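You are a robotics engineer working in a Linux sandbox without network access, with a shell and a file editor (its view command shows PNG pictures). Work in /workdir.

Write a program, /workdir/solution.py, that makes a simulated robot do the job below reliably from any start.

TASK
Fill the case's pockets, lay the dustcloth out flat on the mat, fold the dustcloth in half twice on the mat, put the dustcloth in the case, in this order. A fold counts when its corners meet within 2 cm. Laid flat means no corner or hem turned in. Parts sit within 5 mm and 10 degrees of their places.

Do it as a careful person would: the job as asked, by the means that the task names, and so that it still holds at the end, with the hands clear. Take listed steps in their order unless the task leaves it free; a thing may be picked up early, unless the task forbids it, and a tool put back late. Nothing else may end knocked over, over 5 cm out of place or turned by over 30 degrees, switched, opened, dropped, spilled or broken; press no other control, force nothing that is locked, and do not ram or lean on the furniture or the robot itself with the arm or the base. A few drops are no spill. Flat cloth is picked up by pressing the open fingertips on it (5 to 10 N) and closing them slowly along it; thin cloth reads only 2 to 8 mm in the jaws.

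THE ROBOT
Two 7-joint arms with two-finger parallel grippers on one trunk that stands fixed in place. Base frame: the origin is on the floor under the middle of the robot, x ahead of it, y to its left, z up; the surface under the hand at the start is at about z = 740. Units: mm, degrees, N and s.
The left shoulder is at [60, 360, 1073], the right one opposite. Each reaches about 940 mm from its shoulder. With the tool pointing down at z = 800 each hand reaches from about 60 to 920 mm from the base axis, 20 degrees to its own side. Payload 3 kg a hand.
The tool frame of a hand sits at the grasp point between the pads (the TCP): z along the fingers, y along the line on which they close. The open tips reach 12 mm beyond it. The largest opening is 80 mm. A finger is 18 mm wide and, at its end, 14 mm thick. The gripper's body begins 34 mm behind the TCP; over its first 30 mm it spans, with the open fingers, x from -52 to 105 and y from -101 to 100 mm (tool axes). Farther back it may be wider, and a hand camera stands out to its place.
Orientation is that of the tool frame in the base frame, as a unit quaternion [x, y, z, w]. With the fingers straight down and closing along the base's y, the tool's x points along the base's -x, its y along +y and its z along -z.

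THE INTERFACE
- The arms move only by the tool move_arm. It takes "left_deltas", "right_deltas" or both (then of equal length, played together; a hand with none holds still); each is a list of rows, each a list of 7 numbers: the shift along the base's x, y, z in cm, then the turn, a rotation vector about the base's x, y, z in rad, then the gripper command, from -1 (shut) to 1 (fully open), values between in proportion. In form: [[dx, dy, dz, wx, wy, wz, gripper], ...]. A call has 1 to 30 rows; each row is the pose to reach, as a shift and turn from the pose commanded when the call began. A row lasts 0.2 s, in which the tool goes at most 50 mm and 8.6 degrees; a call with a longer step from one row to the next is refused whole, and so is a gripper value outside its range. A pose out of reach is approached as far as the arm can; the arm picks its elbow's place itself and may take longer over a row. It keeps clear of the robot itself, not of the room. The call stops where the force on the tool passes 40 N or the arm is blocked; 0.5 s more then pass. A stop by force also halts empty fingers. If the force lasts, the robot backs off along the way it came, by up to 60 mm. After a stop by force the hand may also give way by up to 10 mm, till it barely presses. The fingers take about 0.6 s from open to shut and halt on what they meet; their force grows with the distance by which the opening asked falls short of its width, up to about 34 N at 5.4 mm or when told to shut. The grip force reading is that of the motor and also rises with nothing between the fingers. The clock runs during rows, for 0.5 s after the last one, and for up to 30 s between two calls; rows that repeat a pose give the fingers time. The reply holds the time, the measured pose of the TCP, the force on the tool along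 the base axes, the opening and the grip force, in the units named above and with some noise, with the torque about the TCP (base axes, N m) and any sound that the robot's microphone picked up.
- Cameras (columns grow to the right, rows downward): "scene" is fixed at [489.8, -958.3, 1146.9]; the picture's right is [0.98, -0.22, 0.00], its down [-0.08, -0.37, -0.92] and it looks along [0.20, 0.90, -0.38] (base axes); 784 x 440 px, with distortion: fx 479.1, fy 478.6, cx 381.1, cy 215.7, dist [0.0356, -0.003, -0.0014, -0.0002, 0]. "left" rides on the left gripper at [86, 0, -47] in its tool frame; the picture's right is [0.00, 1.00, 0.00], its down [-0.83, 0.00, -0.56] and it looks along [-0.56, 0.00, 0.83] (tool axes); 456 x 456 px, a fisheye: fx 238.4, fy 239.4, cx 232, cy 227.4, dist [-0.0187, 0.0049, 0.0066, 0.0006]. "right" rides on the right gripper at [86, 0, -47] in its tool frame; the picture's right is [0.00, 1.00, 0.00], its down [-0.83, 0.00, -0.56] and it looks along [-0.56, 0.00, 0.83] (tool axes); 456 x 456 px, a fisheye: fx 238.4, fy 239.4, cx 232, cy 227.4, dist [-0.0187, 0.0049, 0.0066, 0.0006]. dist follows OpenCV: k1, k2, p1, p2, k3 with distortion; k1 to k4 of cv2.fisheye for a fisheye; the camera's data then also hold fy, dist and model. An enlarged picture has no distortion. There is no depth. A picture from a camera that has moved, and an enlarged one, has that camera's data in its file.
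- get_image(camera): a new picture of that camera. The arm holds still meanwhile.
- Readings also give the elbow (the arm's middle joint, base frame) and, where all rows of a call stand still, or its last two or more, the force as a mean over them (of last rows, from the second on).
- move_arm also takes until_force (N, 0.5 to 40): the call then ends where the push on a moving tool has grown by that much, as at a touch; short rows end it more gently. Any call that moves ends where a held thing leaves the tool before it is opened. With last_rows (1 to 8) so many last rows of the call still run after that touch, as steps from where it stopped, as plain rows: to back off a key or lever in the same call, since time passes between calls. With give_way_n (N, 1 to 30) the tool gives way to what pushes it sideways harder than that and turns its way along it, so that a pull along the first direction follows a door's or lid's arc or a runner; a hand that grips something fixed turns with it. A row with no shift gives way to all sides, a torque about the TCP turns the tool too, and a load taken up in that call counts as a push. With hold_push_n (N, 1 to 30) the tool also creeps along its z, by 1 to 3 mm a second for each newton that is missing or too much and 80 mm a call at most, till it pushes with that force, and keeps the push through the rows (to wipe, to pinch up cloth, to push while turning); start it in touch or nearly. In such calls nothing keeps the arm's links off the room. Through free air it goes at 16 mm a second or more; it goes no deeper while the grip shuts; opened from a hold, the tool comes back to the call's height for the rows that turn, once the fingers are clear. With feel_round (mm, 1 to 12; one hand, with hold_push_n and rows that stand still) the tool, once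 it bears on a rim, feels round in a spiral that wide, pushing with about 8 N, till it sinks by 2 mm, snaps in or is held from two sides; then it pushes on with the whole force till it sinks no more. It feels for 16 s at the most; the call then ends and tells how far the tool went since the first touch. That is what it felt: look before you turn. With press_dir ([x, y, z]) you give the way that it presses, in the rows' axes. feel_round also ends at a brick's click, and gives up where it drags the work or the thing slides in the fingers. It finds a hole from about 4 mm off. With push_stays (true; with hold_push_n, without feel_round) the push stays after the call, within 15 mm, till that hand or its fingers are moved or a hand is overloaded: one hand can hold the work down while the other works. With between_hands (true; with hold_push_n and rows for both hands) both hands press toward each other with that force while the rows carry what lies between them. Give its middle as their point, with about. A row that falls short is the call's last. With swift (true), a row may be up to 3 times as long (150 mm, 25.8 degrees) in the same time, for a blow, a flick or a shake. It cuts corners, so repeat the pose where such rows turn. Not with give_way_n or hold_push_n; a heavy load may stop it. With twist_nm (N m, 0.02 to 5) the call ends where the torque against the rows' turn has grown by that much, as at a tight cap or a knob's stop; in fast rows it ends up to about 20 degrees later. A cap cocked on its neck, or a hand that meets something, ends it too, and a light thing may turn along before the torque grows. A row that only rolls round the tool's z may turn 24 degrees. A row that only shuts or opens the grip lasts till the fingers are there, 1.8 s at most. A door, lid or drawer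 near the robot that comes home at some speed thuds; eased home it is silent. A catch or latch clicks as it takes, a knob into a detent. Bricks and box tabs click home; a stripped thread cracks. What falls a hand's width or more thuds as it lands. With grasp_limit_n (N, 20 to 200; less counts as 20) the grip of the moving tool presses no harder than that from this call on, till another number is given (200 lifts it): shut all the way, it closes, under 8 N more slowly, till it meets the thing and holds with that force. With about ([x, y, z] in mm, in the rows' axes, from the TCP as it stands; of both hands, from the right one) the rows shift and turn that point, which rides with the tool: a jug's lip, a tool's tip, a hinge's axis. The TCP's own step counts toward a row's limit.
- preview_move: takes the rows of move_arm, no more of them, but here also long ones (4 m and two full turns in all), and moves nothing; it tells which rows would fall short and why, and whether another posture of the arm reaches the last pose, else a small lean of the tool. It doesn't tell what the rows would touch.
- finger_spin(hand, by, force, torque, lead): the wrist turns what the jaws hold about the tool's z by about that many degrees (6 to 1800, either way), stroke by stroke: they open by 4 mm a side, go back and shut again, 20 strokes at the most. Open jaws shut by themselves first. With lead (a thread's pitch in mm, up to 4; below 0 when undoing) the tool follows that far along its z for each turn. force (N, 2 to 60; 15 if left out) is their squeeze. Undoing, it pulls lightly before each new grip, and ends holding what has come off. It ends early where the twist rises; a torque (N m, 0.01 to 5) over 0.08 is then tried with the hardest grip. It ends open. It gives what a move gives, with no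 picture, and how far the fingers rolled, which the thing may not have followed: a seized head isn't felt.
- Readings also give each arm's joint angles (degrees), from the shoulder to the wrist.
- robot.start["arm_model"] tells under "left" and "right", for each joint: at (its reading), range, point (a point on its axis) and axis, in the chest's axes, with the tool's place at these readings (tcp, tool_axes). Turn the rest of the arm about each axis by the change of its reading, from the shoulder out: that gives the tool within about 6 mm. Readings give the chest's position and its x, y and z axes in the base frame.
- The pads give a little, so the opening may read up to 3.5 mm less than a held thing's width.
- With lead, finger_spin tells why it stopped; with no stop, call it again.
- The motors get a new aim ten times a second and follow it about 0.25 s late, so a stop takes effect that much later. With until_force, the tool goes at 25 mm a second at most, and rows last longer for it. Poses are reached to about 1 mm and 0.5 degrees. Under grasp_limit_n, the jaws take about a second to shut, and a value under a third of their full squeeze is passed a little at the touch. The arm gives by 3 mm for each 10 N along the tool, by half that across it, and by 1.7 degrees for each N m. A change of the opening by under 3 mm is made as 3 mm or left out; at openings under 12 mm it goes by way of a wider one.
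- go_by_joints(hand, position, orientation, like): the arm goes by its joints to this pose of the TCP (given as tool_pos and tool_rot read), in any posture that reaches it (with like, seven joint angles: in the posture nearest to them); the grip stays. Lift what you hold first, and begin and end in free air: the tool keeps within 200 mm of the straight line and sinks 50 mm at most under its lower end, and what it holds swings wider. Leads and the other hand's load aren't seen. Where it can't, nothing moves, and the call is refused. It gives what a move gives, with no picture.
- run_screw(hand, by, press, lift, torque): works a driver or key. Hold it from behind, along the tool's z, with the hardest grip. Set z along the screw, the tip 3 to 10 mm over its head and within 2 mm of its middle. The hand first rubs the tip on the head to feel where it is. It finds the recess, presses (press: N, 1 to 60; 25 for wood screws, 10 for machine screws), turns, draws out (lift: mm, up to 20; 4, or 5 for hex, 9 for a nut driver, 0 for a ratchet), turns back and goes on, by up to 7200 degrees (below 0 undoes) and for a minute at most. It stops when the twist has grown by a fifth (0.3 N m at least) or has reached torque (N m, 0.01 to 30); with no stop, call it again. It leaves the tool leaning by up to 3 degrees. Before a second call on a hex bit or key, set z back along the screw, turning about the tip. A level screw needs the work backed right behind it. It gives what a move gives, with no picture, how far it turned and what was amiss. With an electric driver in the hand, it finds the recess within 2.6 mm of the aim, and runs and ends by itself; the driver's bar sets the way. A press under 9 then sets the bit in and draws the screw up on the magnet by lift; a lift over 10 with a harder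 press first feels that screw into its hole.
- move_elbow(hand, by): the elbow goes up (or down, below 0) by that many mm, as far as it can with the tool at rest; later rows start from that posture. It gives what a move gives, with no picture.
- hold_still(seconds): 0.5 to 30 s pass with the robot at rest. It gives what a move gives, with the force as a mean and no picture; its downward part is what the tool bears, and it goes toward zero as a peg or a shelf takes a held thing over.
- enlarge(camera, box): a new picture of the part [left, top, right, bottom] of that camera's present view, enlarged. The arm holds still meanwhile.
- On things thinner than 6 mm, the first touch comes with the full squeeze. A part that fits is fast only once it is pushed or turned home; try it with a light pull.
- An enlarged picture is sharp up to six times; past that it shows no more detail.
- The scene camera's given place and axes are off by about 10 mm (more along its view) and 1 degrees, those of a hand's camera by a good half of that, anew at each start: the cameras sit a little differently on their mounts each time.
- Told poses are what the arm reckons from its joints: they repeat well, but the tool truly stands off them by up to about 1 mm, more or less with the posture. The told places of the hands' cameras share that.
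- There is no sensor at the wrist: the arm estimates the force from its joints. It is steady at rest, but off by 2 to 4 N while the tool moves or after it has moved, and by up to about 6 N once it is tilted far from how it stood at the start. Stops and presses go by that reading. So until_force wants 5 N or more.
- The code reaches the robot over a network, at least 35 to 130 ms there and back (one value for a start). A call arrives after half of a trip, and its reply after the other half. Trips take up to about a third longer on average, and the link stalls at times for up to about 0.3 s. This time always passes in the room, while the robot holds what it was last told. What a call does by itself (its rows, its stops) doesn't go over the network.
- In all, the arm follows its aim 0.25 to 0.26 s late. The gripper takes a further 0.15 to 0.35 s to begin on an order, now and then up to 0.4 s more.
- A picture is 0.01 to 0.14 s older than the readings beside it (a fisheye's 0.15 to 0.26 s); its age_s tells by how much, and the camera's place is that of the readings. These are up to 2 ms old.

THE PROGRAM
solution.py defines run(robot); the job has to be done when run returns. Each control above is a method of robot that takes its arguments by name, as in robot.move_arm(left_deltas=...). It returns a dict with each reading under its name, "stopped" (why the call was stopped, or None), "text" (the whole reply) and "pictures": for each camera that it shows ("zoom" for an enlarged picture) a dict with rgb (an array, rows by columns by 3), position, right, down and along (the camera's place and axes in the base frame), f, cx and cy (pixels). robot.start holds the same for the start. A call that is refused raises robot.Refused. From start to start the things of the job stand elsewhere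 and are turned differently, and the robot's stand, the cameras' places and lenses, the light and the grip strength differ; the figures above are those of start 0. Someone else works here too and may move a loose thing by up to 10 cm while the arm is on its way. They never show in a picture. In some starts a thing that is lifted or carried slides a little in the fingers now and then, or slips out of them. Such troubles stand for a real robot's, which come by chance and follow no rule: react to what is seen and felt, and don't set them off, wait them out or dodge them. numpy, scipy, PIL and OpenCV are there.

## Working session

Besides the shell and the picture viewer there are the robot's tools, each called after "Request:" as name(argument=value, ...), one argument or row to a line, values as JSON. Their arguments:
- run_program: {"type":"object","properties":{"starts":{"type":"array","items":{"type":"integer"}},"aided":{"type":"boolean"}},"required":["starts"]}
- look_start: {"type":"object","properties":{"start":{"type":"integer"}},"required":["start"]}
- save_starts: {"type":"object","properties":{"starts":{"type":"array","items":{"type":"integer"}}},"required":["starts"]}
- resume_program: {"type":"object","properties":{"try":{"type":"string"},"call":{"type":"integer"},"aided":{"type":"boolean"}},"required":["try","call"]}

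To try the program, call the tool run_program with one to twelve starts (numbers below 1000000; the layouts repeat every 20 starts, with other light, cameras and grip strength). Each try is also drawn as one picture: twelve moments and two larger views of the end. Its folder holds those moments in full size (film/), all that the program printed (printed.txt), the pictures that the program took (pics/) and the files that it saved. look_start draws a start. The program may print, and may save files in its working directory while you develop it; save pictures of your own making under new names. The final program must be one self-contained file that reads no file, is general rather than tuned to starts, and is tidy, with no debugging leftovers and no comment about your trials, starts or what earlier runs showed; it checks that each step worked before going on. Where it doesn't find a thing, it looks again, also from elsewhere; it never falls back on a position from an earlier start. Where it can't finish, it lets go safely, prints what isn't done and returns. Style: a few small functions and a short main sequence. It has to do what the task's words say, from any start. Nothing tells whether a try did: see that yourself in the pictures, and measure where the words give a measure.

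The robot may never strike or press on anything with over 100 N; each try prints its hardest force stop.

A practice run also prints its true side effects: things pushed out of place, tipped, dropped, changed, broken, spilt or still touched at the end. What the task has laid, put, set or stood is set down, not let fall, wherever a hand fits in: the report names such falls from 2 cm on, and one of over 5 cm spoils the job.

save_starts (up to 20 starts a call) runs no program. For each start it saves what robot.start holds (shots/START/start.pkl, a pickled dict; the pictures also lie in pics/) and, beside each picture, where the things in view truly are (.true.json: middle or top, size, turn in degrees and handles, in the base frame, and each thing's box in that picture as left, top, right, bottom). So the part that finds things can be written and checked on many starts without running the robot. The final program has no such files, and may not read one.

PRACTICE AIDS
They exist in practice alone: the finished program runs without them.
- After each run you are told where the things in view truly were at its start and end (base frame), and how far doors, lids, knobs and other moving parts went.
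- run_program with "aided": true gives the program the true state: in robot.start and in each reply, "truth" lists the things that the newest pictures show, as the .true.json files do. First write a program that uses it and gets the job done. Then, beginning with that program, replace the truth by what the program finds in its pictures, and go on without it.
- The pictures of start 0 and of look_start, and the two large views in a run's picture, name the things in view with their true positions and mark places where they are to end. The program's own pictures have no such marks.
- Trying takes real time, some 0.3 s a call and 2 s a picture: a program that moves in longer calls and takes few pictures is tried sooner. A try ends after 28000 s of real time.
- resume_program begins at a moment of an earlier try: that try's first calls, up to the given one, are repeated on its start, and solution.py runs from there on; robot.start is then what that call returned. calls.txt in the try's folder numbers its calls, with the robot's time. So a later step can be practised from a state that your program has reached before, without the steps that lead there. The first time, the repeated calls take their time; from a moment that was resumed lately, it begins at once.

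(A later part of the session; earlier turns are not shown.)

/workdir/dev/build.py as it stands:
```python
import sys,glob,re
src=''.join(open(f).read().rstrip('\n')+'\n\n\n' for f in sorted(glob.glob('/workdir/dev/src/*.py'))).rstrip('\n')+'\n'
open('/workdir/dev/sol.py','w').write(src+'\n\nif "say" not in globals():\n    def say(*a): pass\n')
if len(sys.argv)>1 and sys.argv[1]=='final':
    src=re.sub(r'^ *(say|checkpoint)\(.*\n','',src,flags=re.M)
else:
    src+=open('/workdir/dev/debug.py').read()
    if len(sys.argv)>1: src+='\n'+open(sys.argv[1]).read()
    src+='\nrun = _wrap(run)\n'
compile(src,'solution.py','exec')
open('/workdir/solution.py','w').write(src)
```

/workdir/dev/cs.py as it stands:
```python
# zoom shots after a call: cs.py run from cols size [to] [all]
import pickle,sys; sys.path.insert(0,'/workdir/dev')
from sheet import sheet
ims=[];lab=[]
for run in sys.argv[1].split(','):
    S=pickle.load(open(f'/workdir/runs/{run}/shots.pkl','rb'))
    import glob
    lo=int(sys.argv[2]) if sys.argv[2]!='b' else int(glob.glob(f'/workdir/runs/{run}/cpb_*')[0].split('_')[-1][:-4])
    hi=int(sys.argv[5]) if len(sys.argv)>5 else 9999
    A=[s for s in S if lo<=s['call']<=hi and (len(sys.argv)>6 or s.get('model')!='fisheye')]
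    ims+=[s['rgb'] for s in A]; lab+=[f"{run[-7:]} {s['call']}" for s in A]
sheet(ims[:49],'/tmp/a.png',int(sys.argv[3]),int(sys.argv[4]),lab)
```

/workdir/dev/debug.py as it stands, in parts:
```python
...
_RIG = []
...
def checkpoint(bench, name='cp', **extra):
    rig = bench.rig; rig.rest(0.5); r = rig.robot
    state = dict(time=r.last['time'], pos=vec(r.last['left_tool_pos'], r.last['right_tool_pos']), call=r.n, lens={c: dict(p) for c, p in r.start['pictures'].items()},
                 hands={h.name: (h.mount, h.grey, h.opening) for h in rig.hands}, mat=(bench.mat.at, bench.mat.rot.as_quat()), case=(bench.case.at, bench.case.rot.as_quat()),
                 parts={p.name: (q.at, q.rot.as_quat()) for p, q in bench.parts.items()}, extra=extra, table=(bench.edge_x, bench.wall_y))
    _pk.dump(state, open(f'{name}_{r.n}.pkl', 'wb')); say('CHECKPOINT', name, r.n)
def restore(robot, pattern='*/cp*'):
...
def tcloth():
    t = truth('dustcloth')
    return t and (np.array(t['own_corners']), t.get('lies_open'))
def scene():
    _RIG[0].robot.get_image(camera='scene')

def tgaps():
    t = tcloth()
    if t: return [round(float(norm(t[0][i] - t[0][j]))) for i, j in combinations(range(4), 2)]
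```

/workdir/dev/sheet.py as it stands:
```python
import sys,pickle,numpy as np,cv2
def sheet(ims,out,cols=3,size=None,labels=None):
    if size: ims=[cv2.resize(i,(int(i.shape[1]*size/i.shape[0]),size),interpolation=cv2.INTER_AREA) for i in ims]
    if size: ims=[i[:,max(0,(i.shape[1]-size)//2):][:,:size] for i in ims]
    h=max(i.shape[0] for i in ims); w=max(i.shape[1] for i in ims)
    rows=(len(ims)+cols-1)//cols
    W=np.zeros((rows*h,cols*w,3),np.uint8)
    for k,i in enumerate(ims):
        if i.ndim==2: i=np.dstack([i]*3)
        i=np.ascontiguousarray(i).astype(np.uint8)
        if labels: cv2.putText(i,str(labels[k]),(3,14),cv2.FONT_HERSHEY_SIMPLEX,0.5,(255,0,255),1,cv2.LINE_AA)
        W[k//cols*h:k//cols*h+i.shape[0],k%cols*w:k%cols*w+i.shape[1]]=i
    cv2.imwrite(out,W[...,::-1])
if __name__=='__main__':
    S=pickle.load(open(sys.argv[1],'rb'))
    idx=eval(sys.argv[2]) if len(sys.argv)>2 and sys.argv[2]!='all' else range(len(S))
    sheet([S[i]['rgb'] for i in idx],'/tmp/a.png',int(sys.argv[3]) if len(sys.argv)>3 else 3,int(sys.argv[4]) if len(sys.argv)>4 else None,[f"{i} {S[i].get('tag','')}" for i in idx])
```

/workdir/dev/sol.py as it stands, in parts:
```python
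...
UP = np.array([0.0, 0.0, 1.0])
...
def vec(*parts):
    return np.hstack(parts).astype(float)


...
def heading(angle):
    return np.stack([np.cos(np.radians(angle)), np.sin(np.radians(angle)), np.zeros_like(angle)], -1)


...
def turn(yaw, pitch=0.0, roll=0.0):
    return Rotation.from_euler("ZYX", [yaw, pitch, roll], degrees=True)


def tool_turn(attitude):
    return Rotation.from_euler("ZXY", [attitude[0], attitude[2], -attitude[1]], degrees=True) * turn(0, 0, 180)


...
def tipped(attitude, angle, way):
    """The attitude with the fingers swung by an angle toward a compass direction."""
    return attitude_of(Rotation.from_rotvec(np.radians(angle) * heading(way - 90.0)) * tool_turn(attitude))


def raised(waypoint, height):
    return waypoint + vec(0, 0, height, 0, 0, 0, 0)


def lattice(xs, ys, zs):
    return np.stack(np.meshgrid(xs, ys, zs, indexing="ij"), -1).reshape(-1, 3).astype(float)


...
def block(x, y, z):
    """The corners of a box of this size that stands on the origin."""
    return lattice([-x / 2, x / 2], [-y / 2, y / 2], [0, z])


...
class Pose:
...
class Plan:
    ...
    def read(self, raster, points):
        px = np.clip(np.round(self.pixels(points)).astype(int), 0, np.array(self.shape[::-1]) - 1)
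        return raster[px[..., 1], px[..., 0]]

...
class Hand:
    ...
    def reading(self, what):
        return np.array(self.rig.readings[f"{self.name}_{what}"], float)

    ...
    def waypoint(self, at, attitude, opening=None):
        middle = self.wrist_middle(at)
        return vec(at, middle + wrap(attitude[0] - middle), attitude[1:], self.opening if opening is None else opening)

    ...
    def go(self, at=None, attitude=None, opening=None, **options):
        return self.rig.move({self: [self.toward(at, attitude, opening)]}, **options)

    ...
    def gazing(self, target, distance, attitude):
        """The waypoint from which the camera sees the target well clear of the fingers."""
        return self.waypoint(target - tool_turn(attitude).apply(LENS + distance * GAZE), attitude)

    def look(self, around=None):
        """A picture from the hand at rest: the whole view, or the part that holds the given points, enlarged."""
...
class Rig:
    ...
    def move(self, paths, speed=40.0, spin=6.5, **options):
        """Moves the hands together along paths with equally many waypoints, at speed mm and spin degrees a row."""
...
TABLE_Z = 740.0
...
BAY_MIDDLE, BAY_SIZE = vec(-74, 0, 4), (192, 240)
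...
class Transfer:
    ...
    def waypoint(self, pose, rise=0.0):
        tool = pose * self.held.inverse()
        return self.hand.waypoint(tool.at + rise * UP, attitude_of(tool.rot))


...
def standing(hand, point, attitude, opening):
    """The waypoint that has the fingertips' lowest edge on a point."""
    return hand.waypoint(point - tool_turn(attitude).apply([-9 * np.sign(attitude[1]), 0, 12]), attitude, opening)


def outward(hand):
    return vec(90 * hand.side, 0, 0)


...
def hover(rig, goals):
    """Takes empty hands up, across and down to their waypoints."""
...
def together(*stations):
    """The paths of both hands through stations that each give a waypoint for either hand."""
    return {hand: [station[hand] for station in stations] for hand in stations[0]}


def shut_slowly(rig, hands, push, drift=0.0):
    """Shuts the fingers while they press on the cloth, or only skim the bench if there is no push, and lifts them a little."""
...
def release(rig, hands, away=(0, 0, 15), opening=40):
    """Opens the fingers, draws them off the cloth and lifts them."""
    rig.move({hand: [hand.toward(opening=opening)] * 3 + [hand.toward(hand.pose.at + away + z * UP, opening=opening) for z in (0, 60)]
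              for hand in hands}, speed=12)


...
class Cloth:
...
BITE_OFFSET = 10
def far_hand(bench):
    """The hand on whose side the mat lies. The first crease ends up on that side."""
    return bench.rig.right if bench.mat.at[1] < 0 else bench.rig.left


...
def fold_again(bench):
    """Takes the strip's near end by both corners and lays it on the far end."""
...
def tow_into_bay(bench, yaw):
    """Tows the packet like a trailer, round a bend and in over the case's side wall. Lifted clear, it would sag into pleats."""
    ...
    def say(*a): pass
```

```bash
cd /workdir; cut -c1-200 runs/128_start9/log.txt; python3 dev/cs.py 128_start9 0 4 440 9999; cat dev/x6.py | tail -5
```

```text
restored /workdir/runs/123_start9/cpflat_340.pkl 414.28142304694734
[342 t755.5] 19.0 [819.6 102.2 921.1] [541.3 101.9 922.4]
[346 t767.9] elbow right -23.6 [  -4.    46.8   13.9   85.7   11.8   38.  -182.6]
[350 t772.8] cloth [660.7 -25.8 743. ] 51 ([[806, 61, 749], [802, 63, 747], [508, 59, 737], [515, 60, 729]], 0.51, [5, 298, 292, 294, 288, 11])
[350 t772.8] strip 805.0 [  62. -116.] [  63. -116.]
[350 t772.8] stagger [4. 0.]
[355 t789.9] hooked 2.3 2.3
[360 t803.9] CHECKPOINT cppacket 360
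[361 t805.5] elbow right -25.9 [  8.5  49.9  12.5  74.   -5.3  60.7 -70.6]
[365 t814.3] elbow left 40.6 [  7.3  55.4  21.1  66.4 -13.1  64.7 -63.7]
[369 t818.8] cloth [731.4 -24.6 743. ] 27 ([[803, 60, 747], [802, 60, 748], [810, 61, 749], [800, 62, 755]], 0.27, [1, 7, 9, 8, 8, 12])
[369 t818.8] stagger [12.  1.]
[369 t818.8] packet 5.5 [731.5 -25.5 743. ] 0.0 [ 9. 10.] 12.0
[373 t836.8] shut 22 ('right', 2.1)
[378 t856.2] elbow right -60.0 [ -35.7   33.1   23.5  110.1  -19.6   41.  -180.6]
[382 t859.5] cloth [ 668.1 -414.5  743. ] 23 ([[616, -342, 745], [616, -327, 745], [610, -328, 747], [613, -365, 752]], 0.22, [15, 15, 24, 6, 39, 37])
[382 t859.5] stagger [18.  0.]
[382 t859.5] packet 19.8 [ 668.  -411.6  743. ] -9.1 [17.1 -6.4] 18.0
real 187 cpu 5
    bite(bench, pose, pics=False, **v)
    T('bitten')
    tow_into_bay(bench, pose.yaw)
    rig.right.go(rig.right.pose.at+[-40,0,80], (0,0,0), 80); _RIG[0].robot.tag=str(v)
    rig.right.look(bench.case(BAY_MIDDLE)+block(190,200,0)); say(tcloth()[0].astype(int).tolist(), tgaps())
```

View /tmp/a.png

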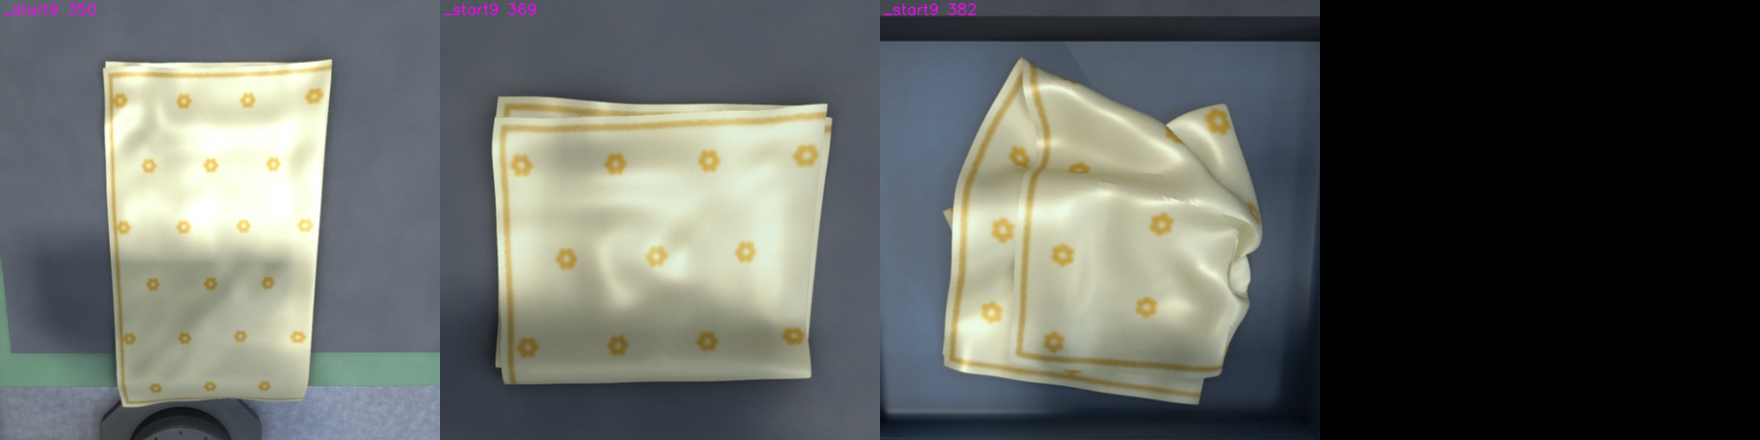

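```bash
cd /workdir; head -5 runs/128_start9/calls.txt; tail -18 runs/128_start9/calls.txt; cat > dev/x6.py <<'E'
MAX_REAL=400
def variant():
    n=int(open('/workdir/dev/counter').read()); open('/workdir/dev/counter','w').write(str(n+1)); return n
def T(label):
    _RIG[0].robot.tag=label; scene(); t=tcloth()
    say('T',label, t and t[0].astype(int).tolist(), t and max(tgaps()))
def bite(bench, pose, inside=30, opening=50, push=22, z=0.6):
    rig, hand = bench.rig, bench.rig.right
    spot = pose([inside - opening / 2 - 75.5, -BITE_OFFSET * far_hand(bench).side, 0])
    goal = standing(hand, vec(spot[:2], bench.mat.at[2] + z), (pose.yaw - 90, 0, 0), opening)
    hover(rig, {hand: raised(goal, 14)})
    rig.move({hand: [goal]}, speed=1.5)
    say('down', hand.pose.at, hand.reading('contact_force'))
    shut_slowly(rig, [hand], push, heading(pose.yaw))
V=[[dict(inside=29, opening=48)], [dict(inside=22, opening=42), dict(inside=32, opening=52)], [dict(inside=22, opening=42, push=30)], [dict(inside=35, opening=54)]]
def run(robot):
    bench=restore(robot,'128_start9/cppacket*'); rig=bench.rig
    for h in rig.hands: h.opening=80
    vs=V[variant()]
    pose=Pose(vec(731.5,-25.5,743), turn(0))
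    for v in vs:
        say('variant', v)
        if v is not vs[0]:
            rig.right.go(rig.right.pose.at-17*UP); release(rig,[rig.right],(0,0,15),30); T('released')
        bite(bench, pose, **v)
        T('bitten')
    tow_into_bay(bench, pose.yaw)
    rig.right.go(rig.right.pose.at+[-40,0,80], (0,0,0), 80); _RIG[0].robot.tag=str(v)
    rig.right.look(bench.case(BAY_MIDDLE)+block(190,200,0)); say(tcloth()[0].astype(int).tolist(), tgaps())
E
echo 0 > dev/counter; python3 dev/build.py dev/x6.py
```

```text
1 0.8 s move_arm
2 1.8 s move_arm
3 2.9 s hold_still
4 3.0 s get_image
5 3.2 s get_image
384 814.3 s move_elbow
385 817.7 s move_arm
386 818.8 s hold_still
387 818.9 s get_image
388 819.4 s enlarge
389 824.1 s move_arm
390 826.7 s move_arm
391 835.4 s move_arm
392 836.8 s move_arm
393 841.6 s move_arm
394 846.0 s move_arm
395 851.6 s move_arm
396 854.6 s move_arm
397 856.2 s move_elbow
398 858.5 s move_arm
399 859.5 s hold_still
400 859.6 s get_image
401 860.1 s enlarge
```

Request:
resume_program(
  try="128_start9",
  call=388,
  aided=true,
)

```text
start 9: the program ran to its end; ended at 852 s after 12 calls; force stops 0; side effects: none; picture: runs/129_start9/film.png
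truly, at the start (base frame, mm): grease pot middle [786.0, 94.0, 763.0], turned 130.0 degrees; thread lock bottle middle [836.0, -185.0, 782.0], turned 131.0 degrees; tape roll middle [642.0, -82.0, 754.0], turned -50.0 degrees; wax stick middle [786.0, -198.0, 773.0], turned 131.0 degrees; bit box middle [800.0, -112.0, 756.0], turned 164.0 degrees; short screwdriver middle [732.0, -17.0, 756.0], turned -175.0 degrees; dustcloth middle [735.0, 329.0, 763.0], its own corners [[655.0, 368.0, 741.0], [694.0, 259.0, 741.0], [723.0, 238.0, 741.0], [792.0, 415.0, 750.0]], 21% lying open; mat top [745.0, -50.0, 742.0], turned -90.0 degrees; case top [676.0, -410.0, 744.0], turned -90.0 degrees
truly, at the end (base frame, mm): grease pot middle [889.0, -326.0, 793.0], turned 87.0 degrees; thread lock bottle middle [894.0, -398.0, 812.0], turned 139.0 degrees; tape roll middle [814.0, -332.0, 784.0], turned -75.0 degrees; wax stick middle [813.0, -405.0, 803.0], turned 105.0 degrees; bit box middle [813.0, -483.0, 786.0], turned 89.0 degrees; short screwdriver middle [891.0, -481.0, 794.0], turned 142.0 degrees; dustcloth middle [672.0, -433.0, 749.0], its own corners [[607.0, -368.0, 745.0], [581.0, -369.0, 745.0], [579.0, -370.0, 749.0], [578.0, -389.0, 752.0]], 25% lying open; mat top [745.0, -50.0, 742.0], turned -90.0 degrees; case top [676.0, -410.0, 744.0], turned -90.0 degrees; blue kit case middle [750.0, -410.0, 763.0], turned -90.0 degrees
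```

Request:
resume_program(
  try="128_start9",
  call=388,
  aided=true,
)

```text
start 9: the program crashed; ended at 834 s after 7 calls; force stops 0; side effects: dust cloth is still touched; picture: runs/130_start9/film.png
truly, at the start (base frame, mm): grease pot middle [786.0, 94.0, 763.0], turned 130.0 degrees; thread lock bottle middle [836.0, -185.0, 782.0], turned 131.0 degrees; tape roll middle [642.0, -82.0, 754.0], turned -50.0 degrees; wax stick middle [786.0, -198.0, 773.0], turned 131.0 degrees; bit box middle [800.0, -112.0, 756.0], turned 164.0 degrees; short screwdriver middle [732.0, -17.0, 756.0], turned -175.0 degrees; dustcloth middle [735.0, 329.0, 763.0], its own corners [[655.0, 368.0, 741.0], [694.0, 259.0, 741.0], [723.0, 238.0, 741.0], [792.0, 415.0, 750.0]], 21% lying open; mat top [745.0, -50.0, 742.0], turned -90.0 degrees; case top [676.0, -410.0, 744.0], turned -90.0 degrees
truly, at the end (base frame, mm): grease pot middle [889.0, -326.0, 793.0], turned 87.0 degrees; thread lock bottle middle [894.0, -398.0, 812.0], turned 139.0 degrees; tape roll middle [814.0, -332.0, 784.0], turned -75.0 degrees; wax stick middle [813.0, -405.0, 803.0], turned 105.0 degrees; bit box middle [813.0, -483.0, 786.0], turned 89.0 degrees; short screwdriver middle [891.0, -481.0, 794.0], turned 142.0 degrees; dustcloth middle [732.0, -22.0, 745.0], its own corners [[803.0, 60.0, 747.0], [802.0, 60.0, 748.0], [810.0, 60.0, 749.0], [790.0, 59.0, 752.0]], 25% lying open; mat top [745.0, -50.0, 742.0], turned -90.0 degrees; case top [676.0, -410.0, 744.0], turned -90.0 degrees; leaflet middle [1064.0, -46.0, 873.0], turned -95.0 degrees; blue kit case middle [750.0, -410.0, 763.0], turned -90.0 degrees
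Traceback (most recent call last):
  File "solution.py", line 1847, in run
    try: fn(rec)
         ~~^^^^^
  File "solution.py", line 1905, in run
    rig.right.go(rig.right.pose.at-17*UP); release(rig,[rig.right],(0,0,15),30); T('released')
    ~~~~~~~~~~~~^^^^^^^^^^^^^^^^^^^^^^^^^
  File "solution.py", line 317, in go
    return self.rig.move({self: [self.toward(at, attitude, opening)]}, **options)
           ~~~~~~~~~~~~~^^^^^^^^^^^^^^^^^^^^^^^^^^^^^^^^^^^^^^^^^^^^^^^^^^^^^^^^^
  File "solution.py", line 417, in move
    raise Mishap("a pose was out of reach")
<run_path>.Mishap: a pose was out of reach
```

Request:
resume_program(
  try="128_start9",
  call=388,
  aided=true,
)

```text
start 9: the program ran to its end; ended at 853 s after 12 calls; force stops 0; side effects: none; picture: runs/131_start9/film.png
truly, at the start (base frame, mm): grease pot middle [786.0, 94.0, 763.0], turned 130.0 degrees; thread lock bottle middle [836.0, -185.0, 782.0], turned 131.0 degrees; tape roll middle [642.0, -82.0, 754.0], turned -50.0 degrees; wax stick middle [786.0, -198.0, 773.0], turned 131.0 degrees; bit box middle [800.0, -112.0, 756.0], turned 164.0 degrees; short screwdriver middle [732.0, -17.0, 756.0], turned -175.0 degrees; dustcloth middle [735.0, 329.0, 763.0], its own corners [[655.0, 368.0, 741.0], [694.0, 259.0, 741.0], [723.0, 238.0, 741.0], [792.0, 415.0, 750.0]], 21% lying open; mat top [745.0, -50.0, 742.0], turned -90.0 degrees; case top [676.0, -410.0, 744.0], turned -90.0 degrees
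truly, at the end (base frame, mm): grease pot middle [889.0, -326.0, 793.0], turned 87.0 degrees; thread lock bottle middle [894.0, -398.0, 812.0], turned 139.0 degrees; tape roll middle [814.0, -332.0, 784.0], turned -75.0 degrees; wax stick middle [813.0, -405.0, 803.0], turned 105.0 degrees; bit box middle [813.0, -483.0, 786.0], turned 89.0 degrees; short screwdriver middle [891.0, -481.0, 794.0], turned 142.0 degrees; dustcloth middle [683.0, -430.0, 748.0], its own corners [[607.0, -354.0, 747.0], [608.0, -348.0, 749.0], [610.0, -342.0, 750.0], [604.0, -369.0, 751.0]], 26% lying open; mat top [745.0, -50.0, 742.0], turned -90.0 degrees; case top [676.0, -410.0, 744.0], turned -90.0 degrees; blue kit case middle [750.0, -410.0, 763.0], turned -90.0 degrees
```

```bash
cd /workdir; cut -c1-200 runs/129_start9/log.txt runs/13[01]_start9/log.txt; python3 dev/cs.py 129_start9,130_start9,131_start9 0 4 440 9999
```

```text
restored /workdir/runs/128_start9/cppacket_360.pkl 457.38905847508823
[360 t819.4] variant {'inside': 29, 'opening': 48}
[362 t827.0] down [661.7 -15.4 756.6] [ 0.2 -0.7  3.8]
[364 t832.4] shut 22 ('right', 2.5)
[365 t832.4] T bitten [[803, 61, 745], [802, 61, 746], [811, 62, 746], [800, 63, 753]] 13
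[372 t852.0] [[607, -368, 745], [581, -369, 745], [579, -370, 749], [578, -389, 752]] [26, 28, 36, 5, 21, 19]
real 90 cpu 1
restored /workdir/runs/128_start9/cppacket_360.pkl 457.29164772548603
[360 t819.4] variant {'inside': 22, 'opening': 42}
[362 t826.5] down [657.  -15.7 756.6] [-0.1 -0.1  3.4]
[364 t831.7] shut 22 ('right', 1.4)
[365 t831.7] T bitten [[803, 60, 747], [802, 60, 748], [809, 60, 749], [790, 59, 752]] 19
[365 t831.7] variant {'inside': 32, 'opening': 52}
real 31 cpu 1
restored /workdir/runs/128_start9/cppacket_360.pkl 457.29164772548603
[360 t819.4] variant {'inside': 22, 'opening': 42, 'push': 30}
[362 t826.5] down [657.1 -16.  756.6] [-0.1  1.   4.3]
[364 t831.7] shut 30 ('right', 2.3)
[365 t831.7] T bitten [[802, 61, 745], [801, 60, 746], [806, 60, 746], [791, 60, 751]] 16
[372 t852.2] [[607, -354, 747], [608, -348, 749], [610, -342, 750], [604, -369, 751]] [6, 13, 16, 6, 21, 28]
real 73 cpu 1
```

View /tmp/a.png

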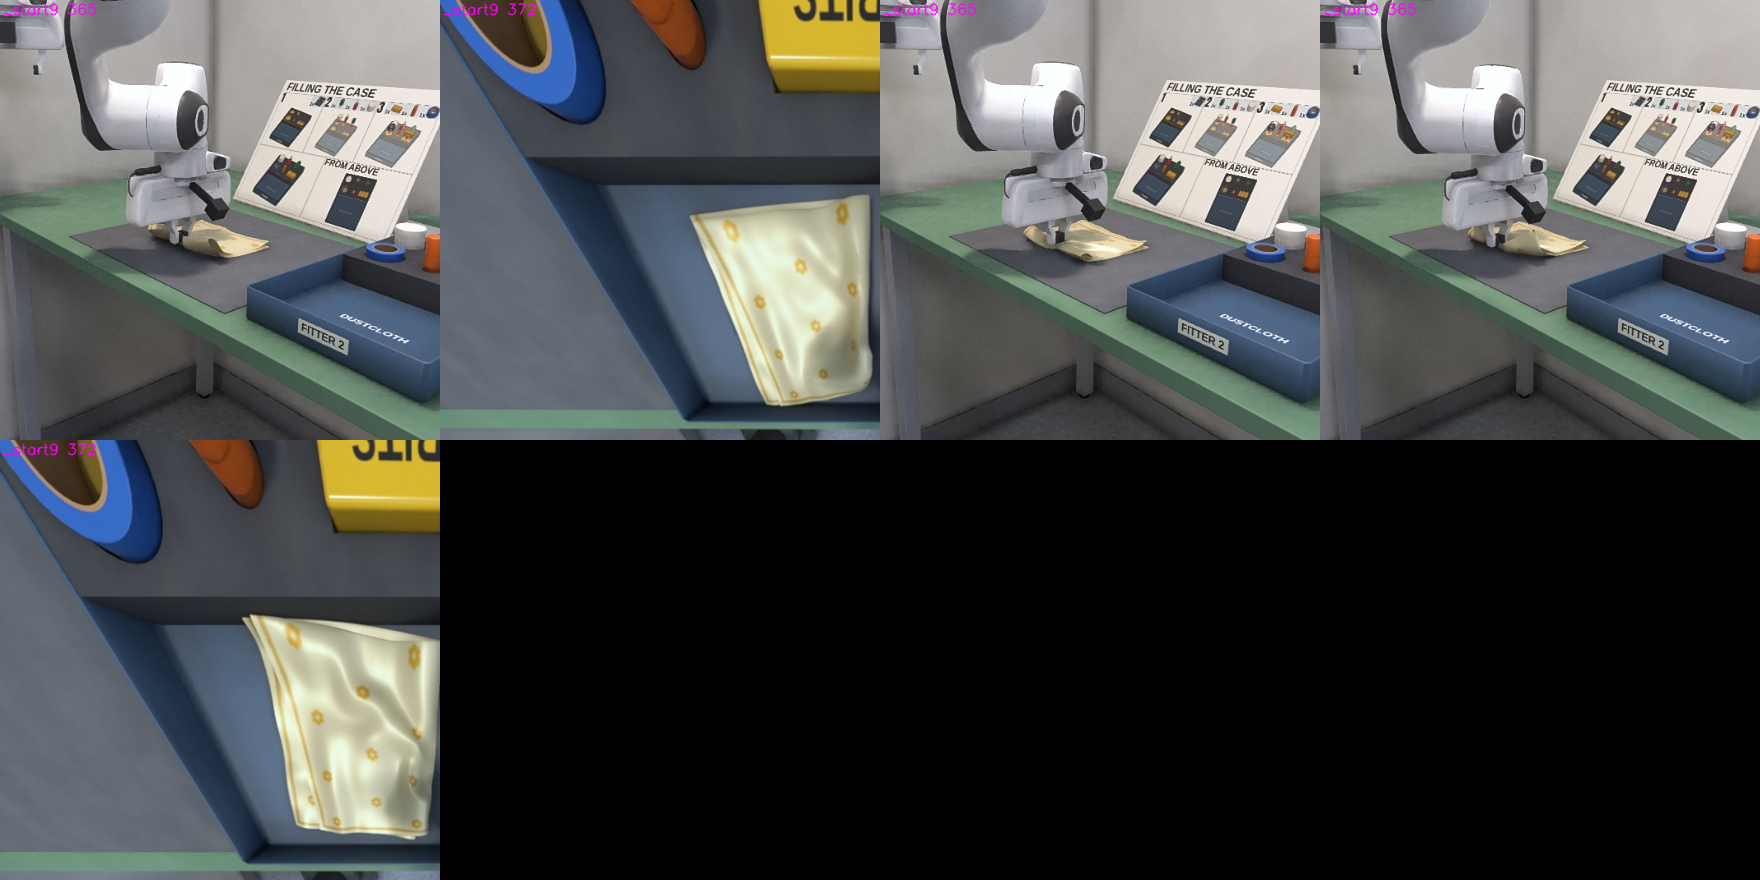

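```bash
cd /workdir; cat > dev/x8.py <<'E'
MAX_REAL=400
def variant():
    n=int(open('/workdir/dev/counter').read()); open('/workdir/dev/counter','w').write(str(n+1)); return n
def T(label):
    _RIG[0].robot.tag=label; scene(); t=tcloth()
    say('T',label, t and t[0].astype(int).tolist(), t and max(tgaps()))
def hook(rig, spots):
    def hooking(x, z, out=0, opening=60):
        attitudes = {hand: tipped((85 * hand.side, 0, 0), 50, -5 * hand.side) for hand in rig.hands}
        return {hand: hand.waypoint(vec(spots[hand][0] + x, spots[hand][1] + out * hand.side, z)
                                    - tool_turn(attitude).apply([0, -hand.side * opening / 2, 12]), attitude, opening)
                for hand, attitude in attitudes.items()}
    level = TABLE_Z + 3
    hover(rig, {hand: hand.waypoint(vec(500, spots[hand][1] + 150 * hand.side, 900), outward(hand), 60) for hand in rig.hands})
    rig.move(together(hooking(-34, level + 47, 100), hooking(-44, level - 31, 30)), speed=30)
    rig.move(together(hooking(-24, level - 35), hooking(-1, level - 35), hooking(-1, level - 21)), speed=10)
    for x,z in HV:
        rig.move(together(hooking(x, level+z)), speed=5); T(f'{x} {z}')
    rig.move(together(*[hooking(x, level+z, 0, opening) for opening in (50, 40, 30, 20, 10, 0, 0, 0)]))
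    say("hooked", rig.left.reading("width"), rig.right.reading("width")); T('hooked')
V=[[(-2,-8),(-7,0),(-7,3)], [(-2,0),(-3,12),(4,13)], [(-1,-10),(-9,2),(0,9)]]
def run(robot):
    global HV
    bench=restore(robot,'128_start9/cppacket*'); rig=bench.rig
    for h in rig.hands: h.opening=80
    HV=V[variant()]; say(HV)
    fold_again(bench); T('folded')
    checkpoint(bench,'cppacket')
E
echo 0 > dev/counter; python3 dev/build.py dev/x8.py; sed -n '366,372p' runs/128_start9/calls.txt
```

```text
366 771.6 s move_arm
367 772.8 s hold_still
368 772.9 s get_image
369 773.4 s enlarge
370 777.7 s move_arm
371 783.6 s move_arm
372 786.0 s move_arm
```

Request:
resume_program(
  try="128_start9",
  call=369,
  aided=true,
)

```text
start 9: the program ran to its end; ended at 809 s after 21 calls; force stops 0; side effects: none; picture: runs/132_start9/film.png
truly, at the start (base frame, mm): grease pot middle [786.0, 94.0, 763.0], turned 130.0 degrees; thread lock bottle middle [836.0, -185.0, 782.0], turned 131.0 degrees; tape roll middle [642.0, -82.0, 754.0], turned -50.0 degrees; wax stick middle [786.0, -198.0, 773.0], turned 131.0 degrees; bit box middle [800.0, -112.0, 756.0], turned 164.0 degrees; short screwdriver middle [732.0, -17.0, 756.0], turned -175.0 degrees; dustcloth middle [735.0, 329.0, 763.0], its own corners [[655.0, 368.0, 741.0], [694.0, 259.0, 741.0], [723.0, 238.0, 741.0], [792.0, 415.0, 750.0]], 21% lying open; mat top [745.0, -50.0, 742.0], turned -90.0 degrees; case top [676.0, -410.0, 744.0], turned -90.0 degrees
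truly, at the end (base frame, mm): grease pot middle [889.0, -326.0, 793.0], turned 87.0 degrees; thread lock bottle middle [894.0, -398.0, 812.0], turned 139.0 degrees; tape roll middle [814.0, -332.0, 784.0], turned -75.0 degrees; wax stick middle [813.0, -405.0, 803.0], turned 105.0 degrees; bit box middle [813.0, -483.0, 786.0], turned 89.0 degrees; short screwdriver middle [891.0, -481.0, 794.0], turned 142.0 degrees; dustcloth middle [735.0, -22.0, 745.0], its own corners [[805.0, 60.0, 748.0], [804.0, 61.0, 749.0], [810.0, 60.0, 750.0], [798.0, 60.0, 756.0]], 27% lying open; mat top [745.0, -50.0, 742.0], turned -90.0 degrees; case top [676.0, -410.0, 744.0], turned -90.0 degrees; leaflet middle [1064.0, -46.0, 873.0], turned -95.0 degrees; blue kit case middle [750.0, -410.0, 763.0], turned -90.0 degrees
```

Request:
resume_program(
  try="128_start9",
  call=369,
  aided=true,
)

```text
start 9: the program ran to its end; ended at 810 s after 21 calls; force stops 0; side effects: none; picture: runs/133_start9/film.png
truly, at the start (base frame, mm): grease pot middle [786.0, 94.0, 763.0], turned 130.0 degrees; thread lock bottle middle [836.0, -185.0, 782.0], turned 131.0 degrees; tape roll middle [642.0, -82.0, 754.0], turned -50.0 degrees; wax stick middle [786.0, -198.0, 773.0], turned 131.0 degrees; bit box middle [800.0, -112.0, 756.0], turned 164.0 degrees; short screwdriver middle [732.0, -17.0, 756.0], turned -175.0 degrees; dustcloth middle [735.0, 329.0, 763.0], its own corners [[655.0, 368.0, 741.0], [694.0, 259.0, 741.0], [723.0, 238.0, 741.0], [792.0, 415.0, 750.0]], 21% lying open; mat top [745.0, -50.0, 742.0], turned -90.0 degrees; case top [676.0, -410.0, 744.0], turned -90.0 degrees
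truly, at the end (base frame, mm): grease pot middle [889.0, -326.0, 793.0], turned 87.0 degrees; thread lock bottle middle [894.0, -398.0, 812.0], turned 139.0 degrees; tape roll middle [814.0, -332.0, 784.0], turned -75.0 degrees; wax stick middle [813.0, -405.0, 803.0], turned 105.0 degrees; bit box middle [813.0, -483.0, 786.0], turned 89.0 degrees; short screwdriver middle [891.0, -481.0, 794.0], turned 142.0 degrees; dustcloth middle [730.0, -21.0, 745.0], its own corners [[806.0, 61.0, 748.0], [803.0, 63.0, 748.0], [799.0, 60.0, 750.0], [787.0, 62.0, 756.0]], 27% lying open; mat top [745.0, -50.0, 742.0], turned -90.0 degrees; case top [676.0, -410.0, 744.0], turned -90.0 degrees; blue kit case middle [750.0, -410.0, 763.0], turned -90.0 degrees; leaflet middle [1064.0, -46.0, 873.0], turned -95.0 degrees
```

```bash
cd /workdir; cut -c1-200 runs/13[23]_start9/log.txt
```

```text
restored /workdir/runs/128_start9/cppacket_360.pkl 477.2857652163954
[360 t773.4] [(-2, -8), (-7, 0), (-7, 3)]
[364 t775.8] cloth [660.6 -25.8 743. ] 51 ([[806, 61, 749], [802, 63, 747], [508, 59, 737], [515, 60, 729]], 0.51, [5, 298, 292, 294, 288, 11])
[364 t775.8] strip 805.0 [  62.5 -116. ] [  63. -116.]
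[364 t775.8] stagger [5. 0.]
[369 t790.2] T -2 -8 [[806, 61, 749], [802, 63, 747], [508, 58, 750], [515, 59, 743]] 298
[371 t791.5] T -7 0 [[806, 61, 749], [802, 63, 747], [508, 57, 752], [512, 58, 748]] 298
[373 t792.5] T -7 3 [[806, 61, 749], [802, 63, 747], [509, 57, 754], [513, 58, 751]] 297
[374 t794.8] hooked 1.8 2.1
[375 t794.8] T hooked [[805, 60, 749], [800, 62, 747], [508, 57, 754], [513, 57, 750]] 297
[380 t808.0] T folded [[805, 60, 748], [804, 61, 749], [810, 60, 750], [798, 60, 756]] 13
[381 t809.2] CHECKPOINT cppacket 381
real 56 cpu 2
restored /workdir/runs/128_start9/cppacket_360.pkl 477.2118758215411
[360 t773.4] [(-2, 0), (-3, 12), (4, 13)]
[364 t775.8] cloth [660.7 -25.9 743. ] 51 ([[806, 61, 749], [802, 63, 747], [508, 59, 737], [515, 60, 729]], 0.51, [5, 298, 292, 294, 288, 11])
[364 t775.8] strip 805.0 [  62. -116.] [  63. -116.]
[364 t775.8] stagger [4. 0.]
[369 t790.6] T -2 0 [[806, 61, 749], [802, 63, 747], [509, 57, 755], [513, 58, 751]] 297
[371 t792.0] T -3 12 [[806, 61, 749], [802, 63, 747], [513, 55, 766], [516, 56, 762]] 294
[373 t793.1] T 4 13 [[806, 61, 749], [802, 63, 747], [516, 54, 770], [520, 55, 763]] 291
[374 t795.5] hooked 2.1 2.3
[375 t795.5] T hooked [[806, 61, 749], [802, 63, 747], [513, 53, 768], [519, 55, 763]] 294
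[380 t808.3] T folded [[806, 61, 748], [803, 63, 748], [799, 60, 750], [787, 62, 756]] 21
[381 t809.6] CHECKPOINT cppacket 381
real 44 cpu 2
```

```bash
cd /workdir; cat > dev/x6.py <<'E'
MAX_REAL=400
def variant():
    n=int(open('/workdir/dev/counter').read()); open('/workdir/dev/counter','w').write(str(n+1)); return n
def side(bench, at, label):
    _RIG[0].robot.tag=label
    bench.rig.left.look(at + lattice([-45,45],[-10,10],[0,40])); t=tcloth()
    say('S',label, bench.rig.right.pose.at, bench.rig.right.reading('contact_force'), t and t[0].astype(int).tolist(), t and max(tgaps()))
def bite(bench, pose, inside=30, opening=50, push=22, roll=0, z=0.6):
    rig, hand = bench.rig, bench.rig.right
    spot = pose([inside - opening / 2 - 75.5, -BITE_OFFSET * far_hand(bench).side, 0])
    att = tipped((pose.yaw - 90, 0, 0), roll, pose.yaw)
    goal = hand.waypoint(vec(spot[:2], bench.mat.at[2] + z + np.radians(abs(roll)) * (opening / 2 + 7)) - tool_turn(att).apply(12 * UP), att, opening)
    say('fingers', Pose(goal[:3], tool_turn(att))([[0,-opening/2,12],[0,opening/2,12]]).tolist())
    hover(rig, {hand: raised(goal, 14), rig.left: vec(rig.left.gazing(spot + [0, 40, 10], 230, (90, -30, 0))[:6], 80)})
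    rig.move({hand: [goal]}, speed=1.5)
    side(bench, spot, 'down')
    shut_slowly(rig, [hand], push, heading(pose.yaw))
    side(bench, spot, 'bitten')
    hand.go(hand.pose.at+25*UP)
    side(bench, spot, 'lifted')
V=[dict(inside=22, opening=34, roll=4), dict(inside=15, opening=28, roll=4), dict(inside=22, opening=34, roll=8)]
def run(robot):
    bench=restore(robot,'128_start9/cppacket*'); rig=bench.rig
    for h in rig.hands: h.opening=80
    v=V[variant()]; say('variant', v)
    bite(bench, Pose(vec(731.5,-25.5,743), turn(0)), **v)
E
echo 0 > dev/counter; python3 dev/build.py dev/x6.py
```

```text
(no output)
```

View /workdir/runs/129_start9/film.png

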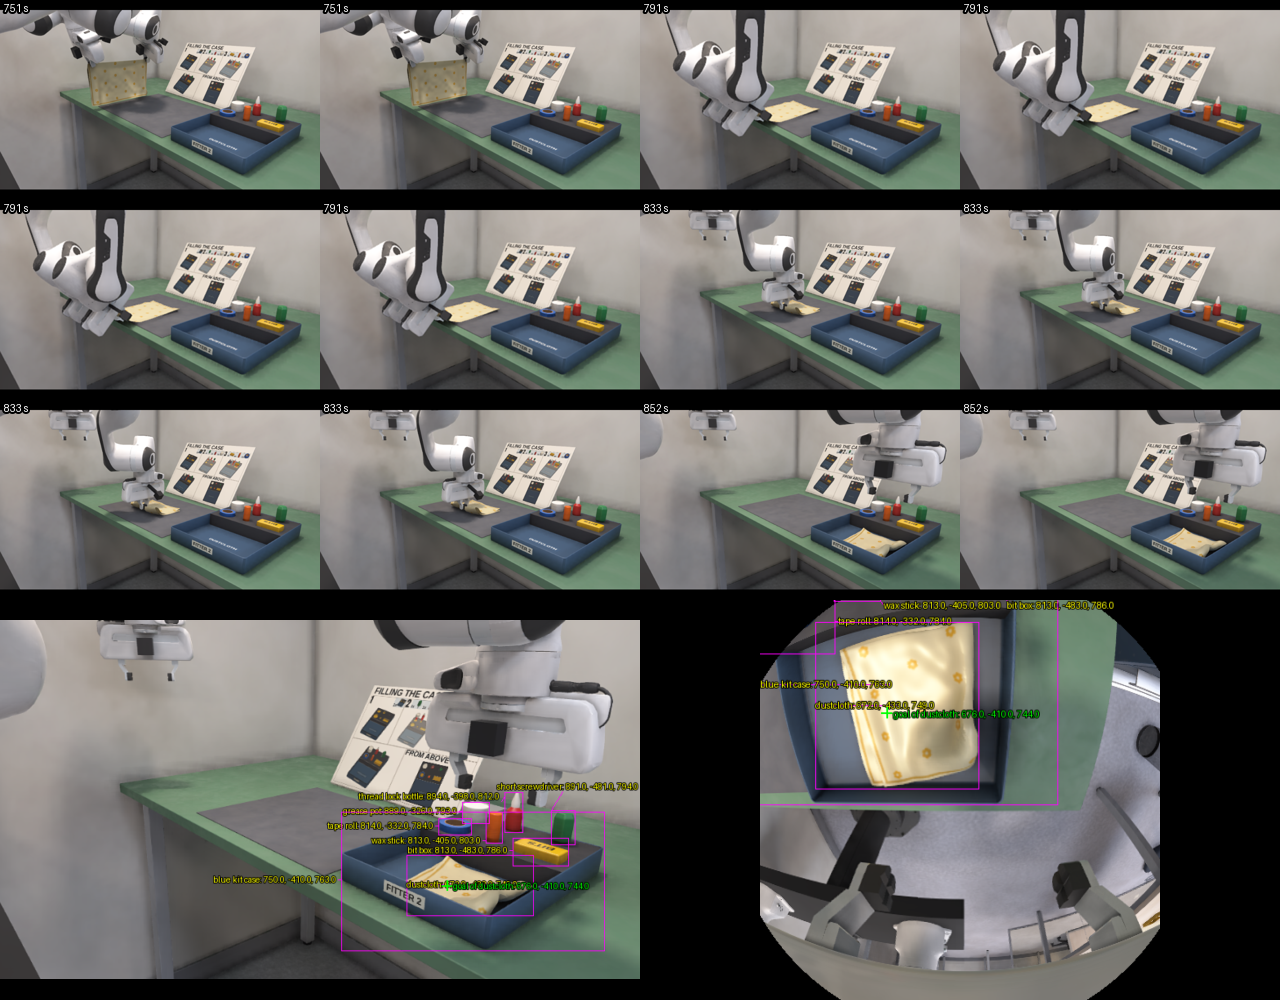

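Request:
resume_program(
  try="128_start9",
  call=388,
  aided=true,
)

```text
start 9: the program ran to its end; ended at 838 s after 12 calls; force stops 1, the hardest at 40 N; side effects: none; picture: runs/134_start9/film.png
truly, at the start (base frame, mm): grease pot middle [786.0, 94.0, 763.0], turned 130.0 degrees; thread lock bottle middle [836.0, -185.0, 782.0], turned 131.0 degrees; tape roll middle [642.0, -82.0, 754.0], turned -50.0 degrees; wax stick middle [786.0, -198.0, 773.0], turned 131.0 degrees; bit box middle [800.0, -112.0, 756.0], turned 164.0 degrees; short screwdriver middle [732.0, -17.0, 756.0], turned -175.0 degrees; dustcloth middle [735.0, 329.0, 763.0], its own corners [[655.0, 368.0, 741.0], [694.0, 259.0, 741.0], [723.0, 238.0, 741.0], [792.0, 415.0, 750.0]], 21% lying open; mat top [745.0, -50.0, 742.0], turned -90.0 degrees; case top [676.0, -410.0, 744.0], turned -90.0 degrees
truly, at the end (base frame, mm): grease pot middle [889.0, -326.0, 793.0], turned 87.0 degrees; thread lock bottle middle [894.0, -398.0, 812.0], turned 139.0 degrees; tape roll middle [814.0, -332.0, 784.0], turned -75.0 degrees; wax stick middle [813.0, -405.0, 803.0], turned 105.0 degrees; bit box middle [813.0, -483.0, 786.0], turned 89.0 degrees; short screwdriver middle [891.0, -481.0, 794.0], turned 142.0 degrees; dustcloth middle [733.0, -21.0, 745.0], its own corners [[803.0, 60.0, 747.0], [802.0, 60.0, 747.0], [809.0, 61.0, 748.0], [796.0, 63.0, 754.0]], 26% lying open; mat top [745.0, -50.0, 742.0], turned -90.0 degrees; case top [676.0, -410.0, 744.0], turned -90.0 degrees; leaflet middle [1064.0, -46.0, 873.0], turned -95.0 degrees; blue kit case middle [750.0, -410.0, 763.0], turned -90.0 degrees
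```

Request:
resume_program(
  try="128_start9",
  call=388,
  aided=true,
)

```text
start 9: the program ran to its end; ended at 842 s after 12 calls; force stops 1, the hardest at 40 N; side effects: none; picture: runs/135_start9/film.png
truly, at the start (base frame, mm): grease pot middle [786.0, 94.0, 763.0], turned 130.0 degrees; thread lock bottle middle [836.0, -185.0, 782.0], turned 131.0 degrees; tape roll middle [642.0, -82.0, 754.0], turned -50.0 degrees; wax stick middle [786.0, -198.0, 773.0], turned 131.0 degrees; bit box middle [800.0, -112.0, 756.0], turned 164.0 degrees; short screwdriver middle [732.0, -17.0, 756.0], turned -175.0 degrees; dustcloth middle [735.0, 329.0, 763.0], its own corners [[655.0, 368.0, 741.0], [694.0, 259.0, 741.0], [723.0, 238.0, 741.0], [792.0, 415.0, 750.0]], 21% lying open; mat top [745.0, -50.0, 742.0], turned -90.0 degrees; case top [676.0, -410.0, 744.0], turned -90.0 degrees
truly, at the end (base frame, mm): grease pot middle [889.0, -326.0, 793.0], turned 87.0 degrees; thread lock bottle middle [894.0, -398.0, 812.0], turned 139.0 degrees; tape roll middle [814.0, -332.0, 784.0], turned -75.0 degrees; wax stick middle [813.0, -405.0, 803.0], turned 105.0 degrees; bit box middle [813.0, -483.0, 786.0], turned 89.0 degrees; short screwdriver middle [891.0, -481.0, 794.0], turned 142.0 degrees; dustcloth middle [733.0, -22.0, 745.0], its own corners [[803.0, 60.0, 747.0], [802.0, 60.0, 748.0], [809.0, 61.0, 748.0], [797.0, 62.0, 754.0]], 27% lying open; mat top [745.0, -50.0, 742.0], turned -90.0 degrees; case top [676.0, -410.0, 744.0], turned -90.0 degrees; leaflet middle [1064.0, -46.0, 873.0], turned -95.0 degrees; blue kit case middle [750.0, -410.0, 763.0], turned -90.0 degrees
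```

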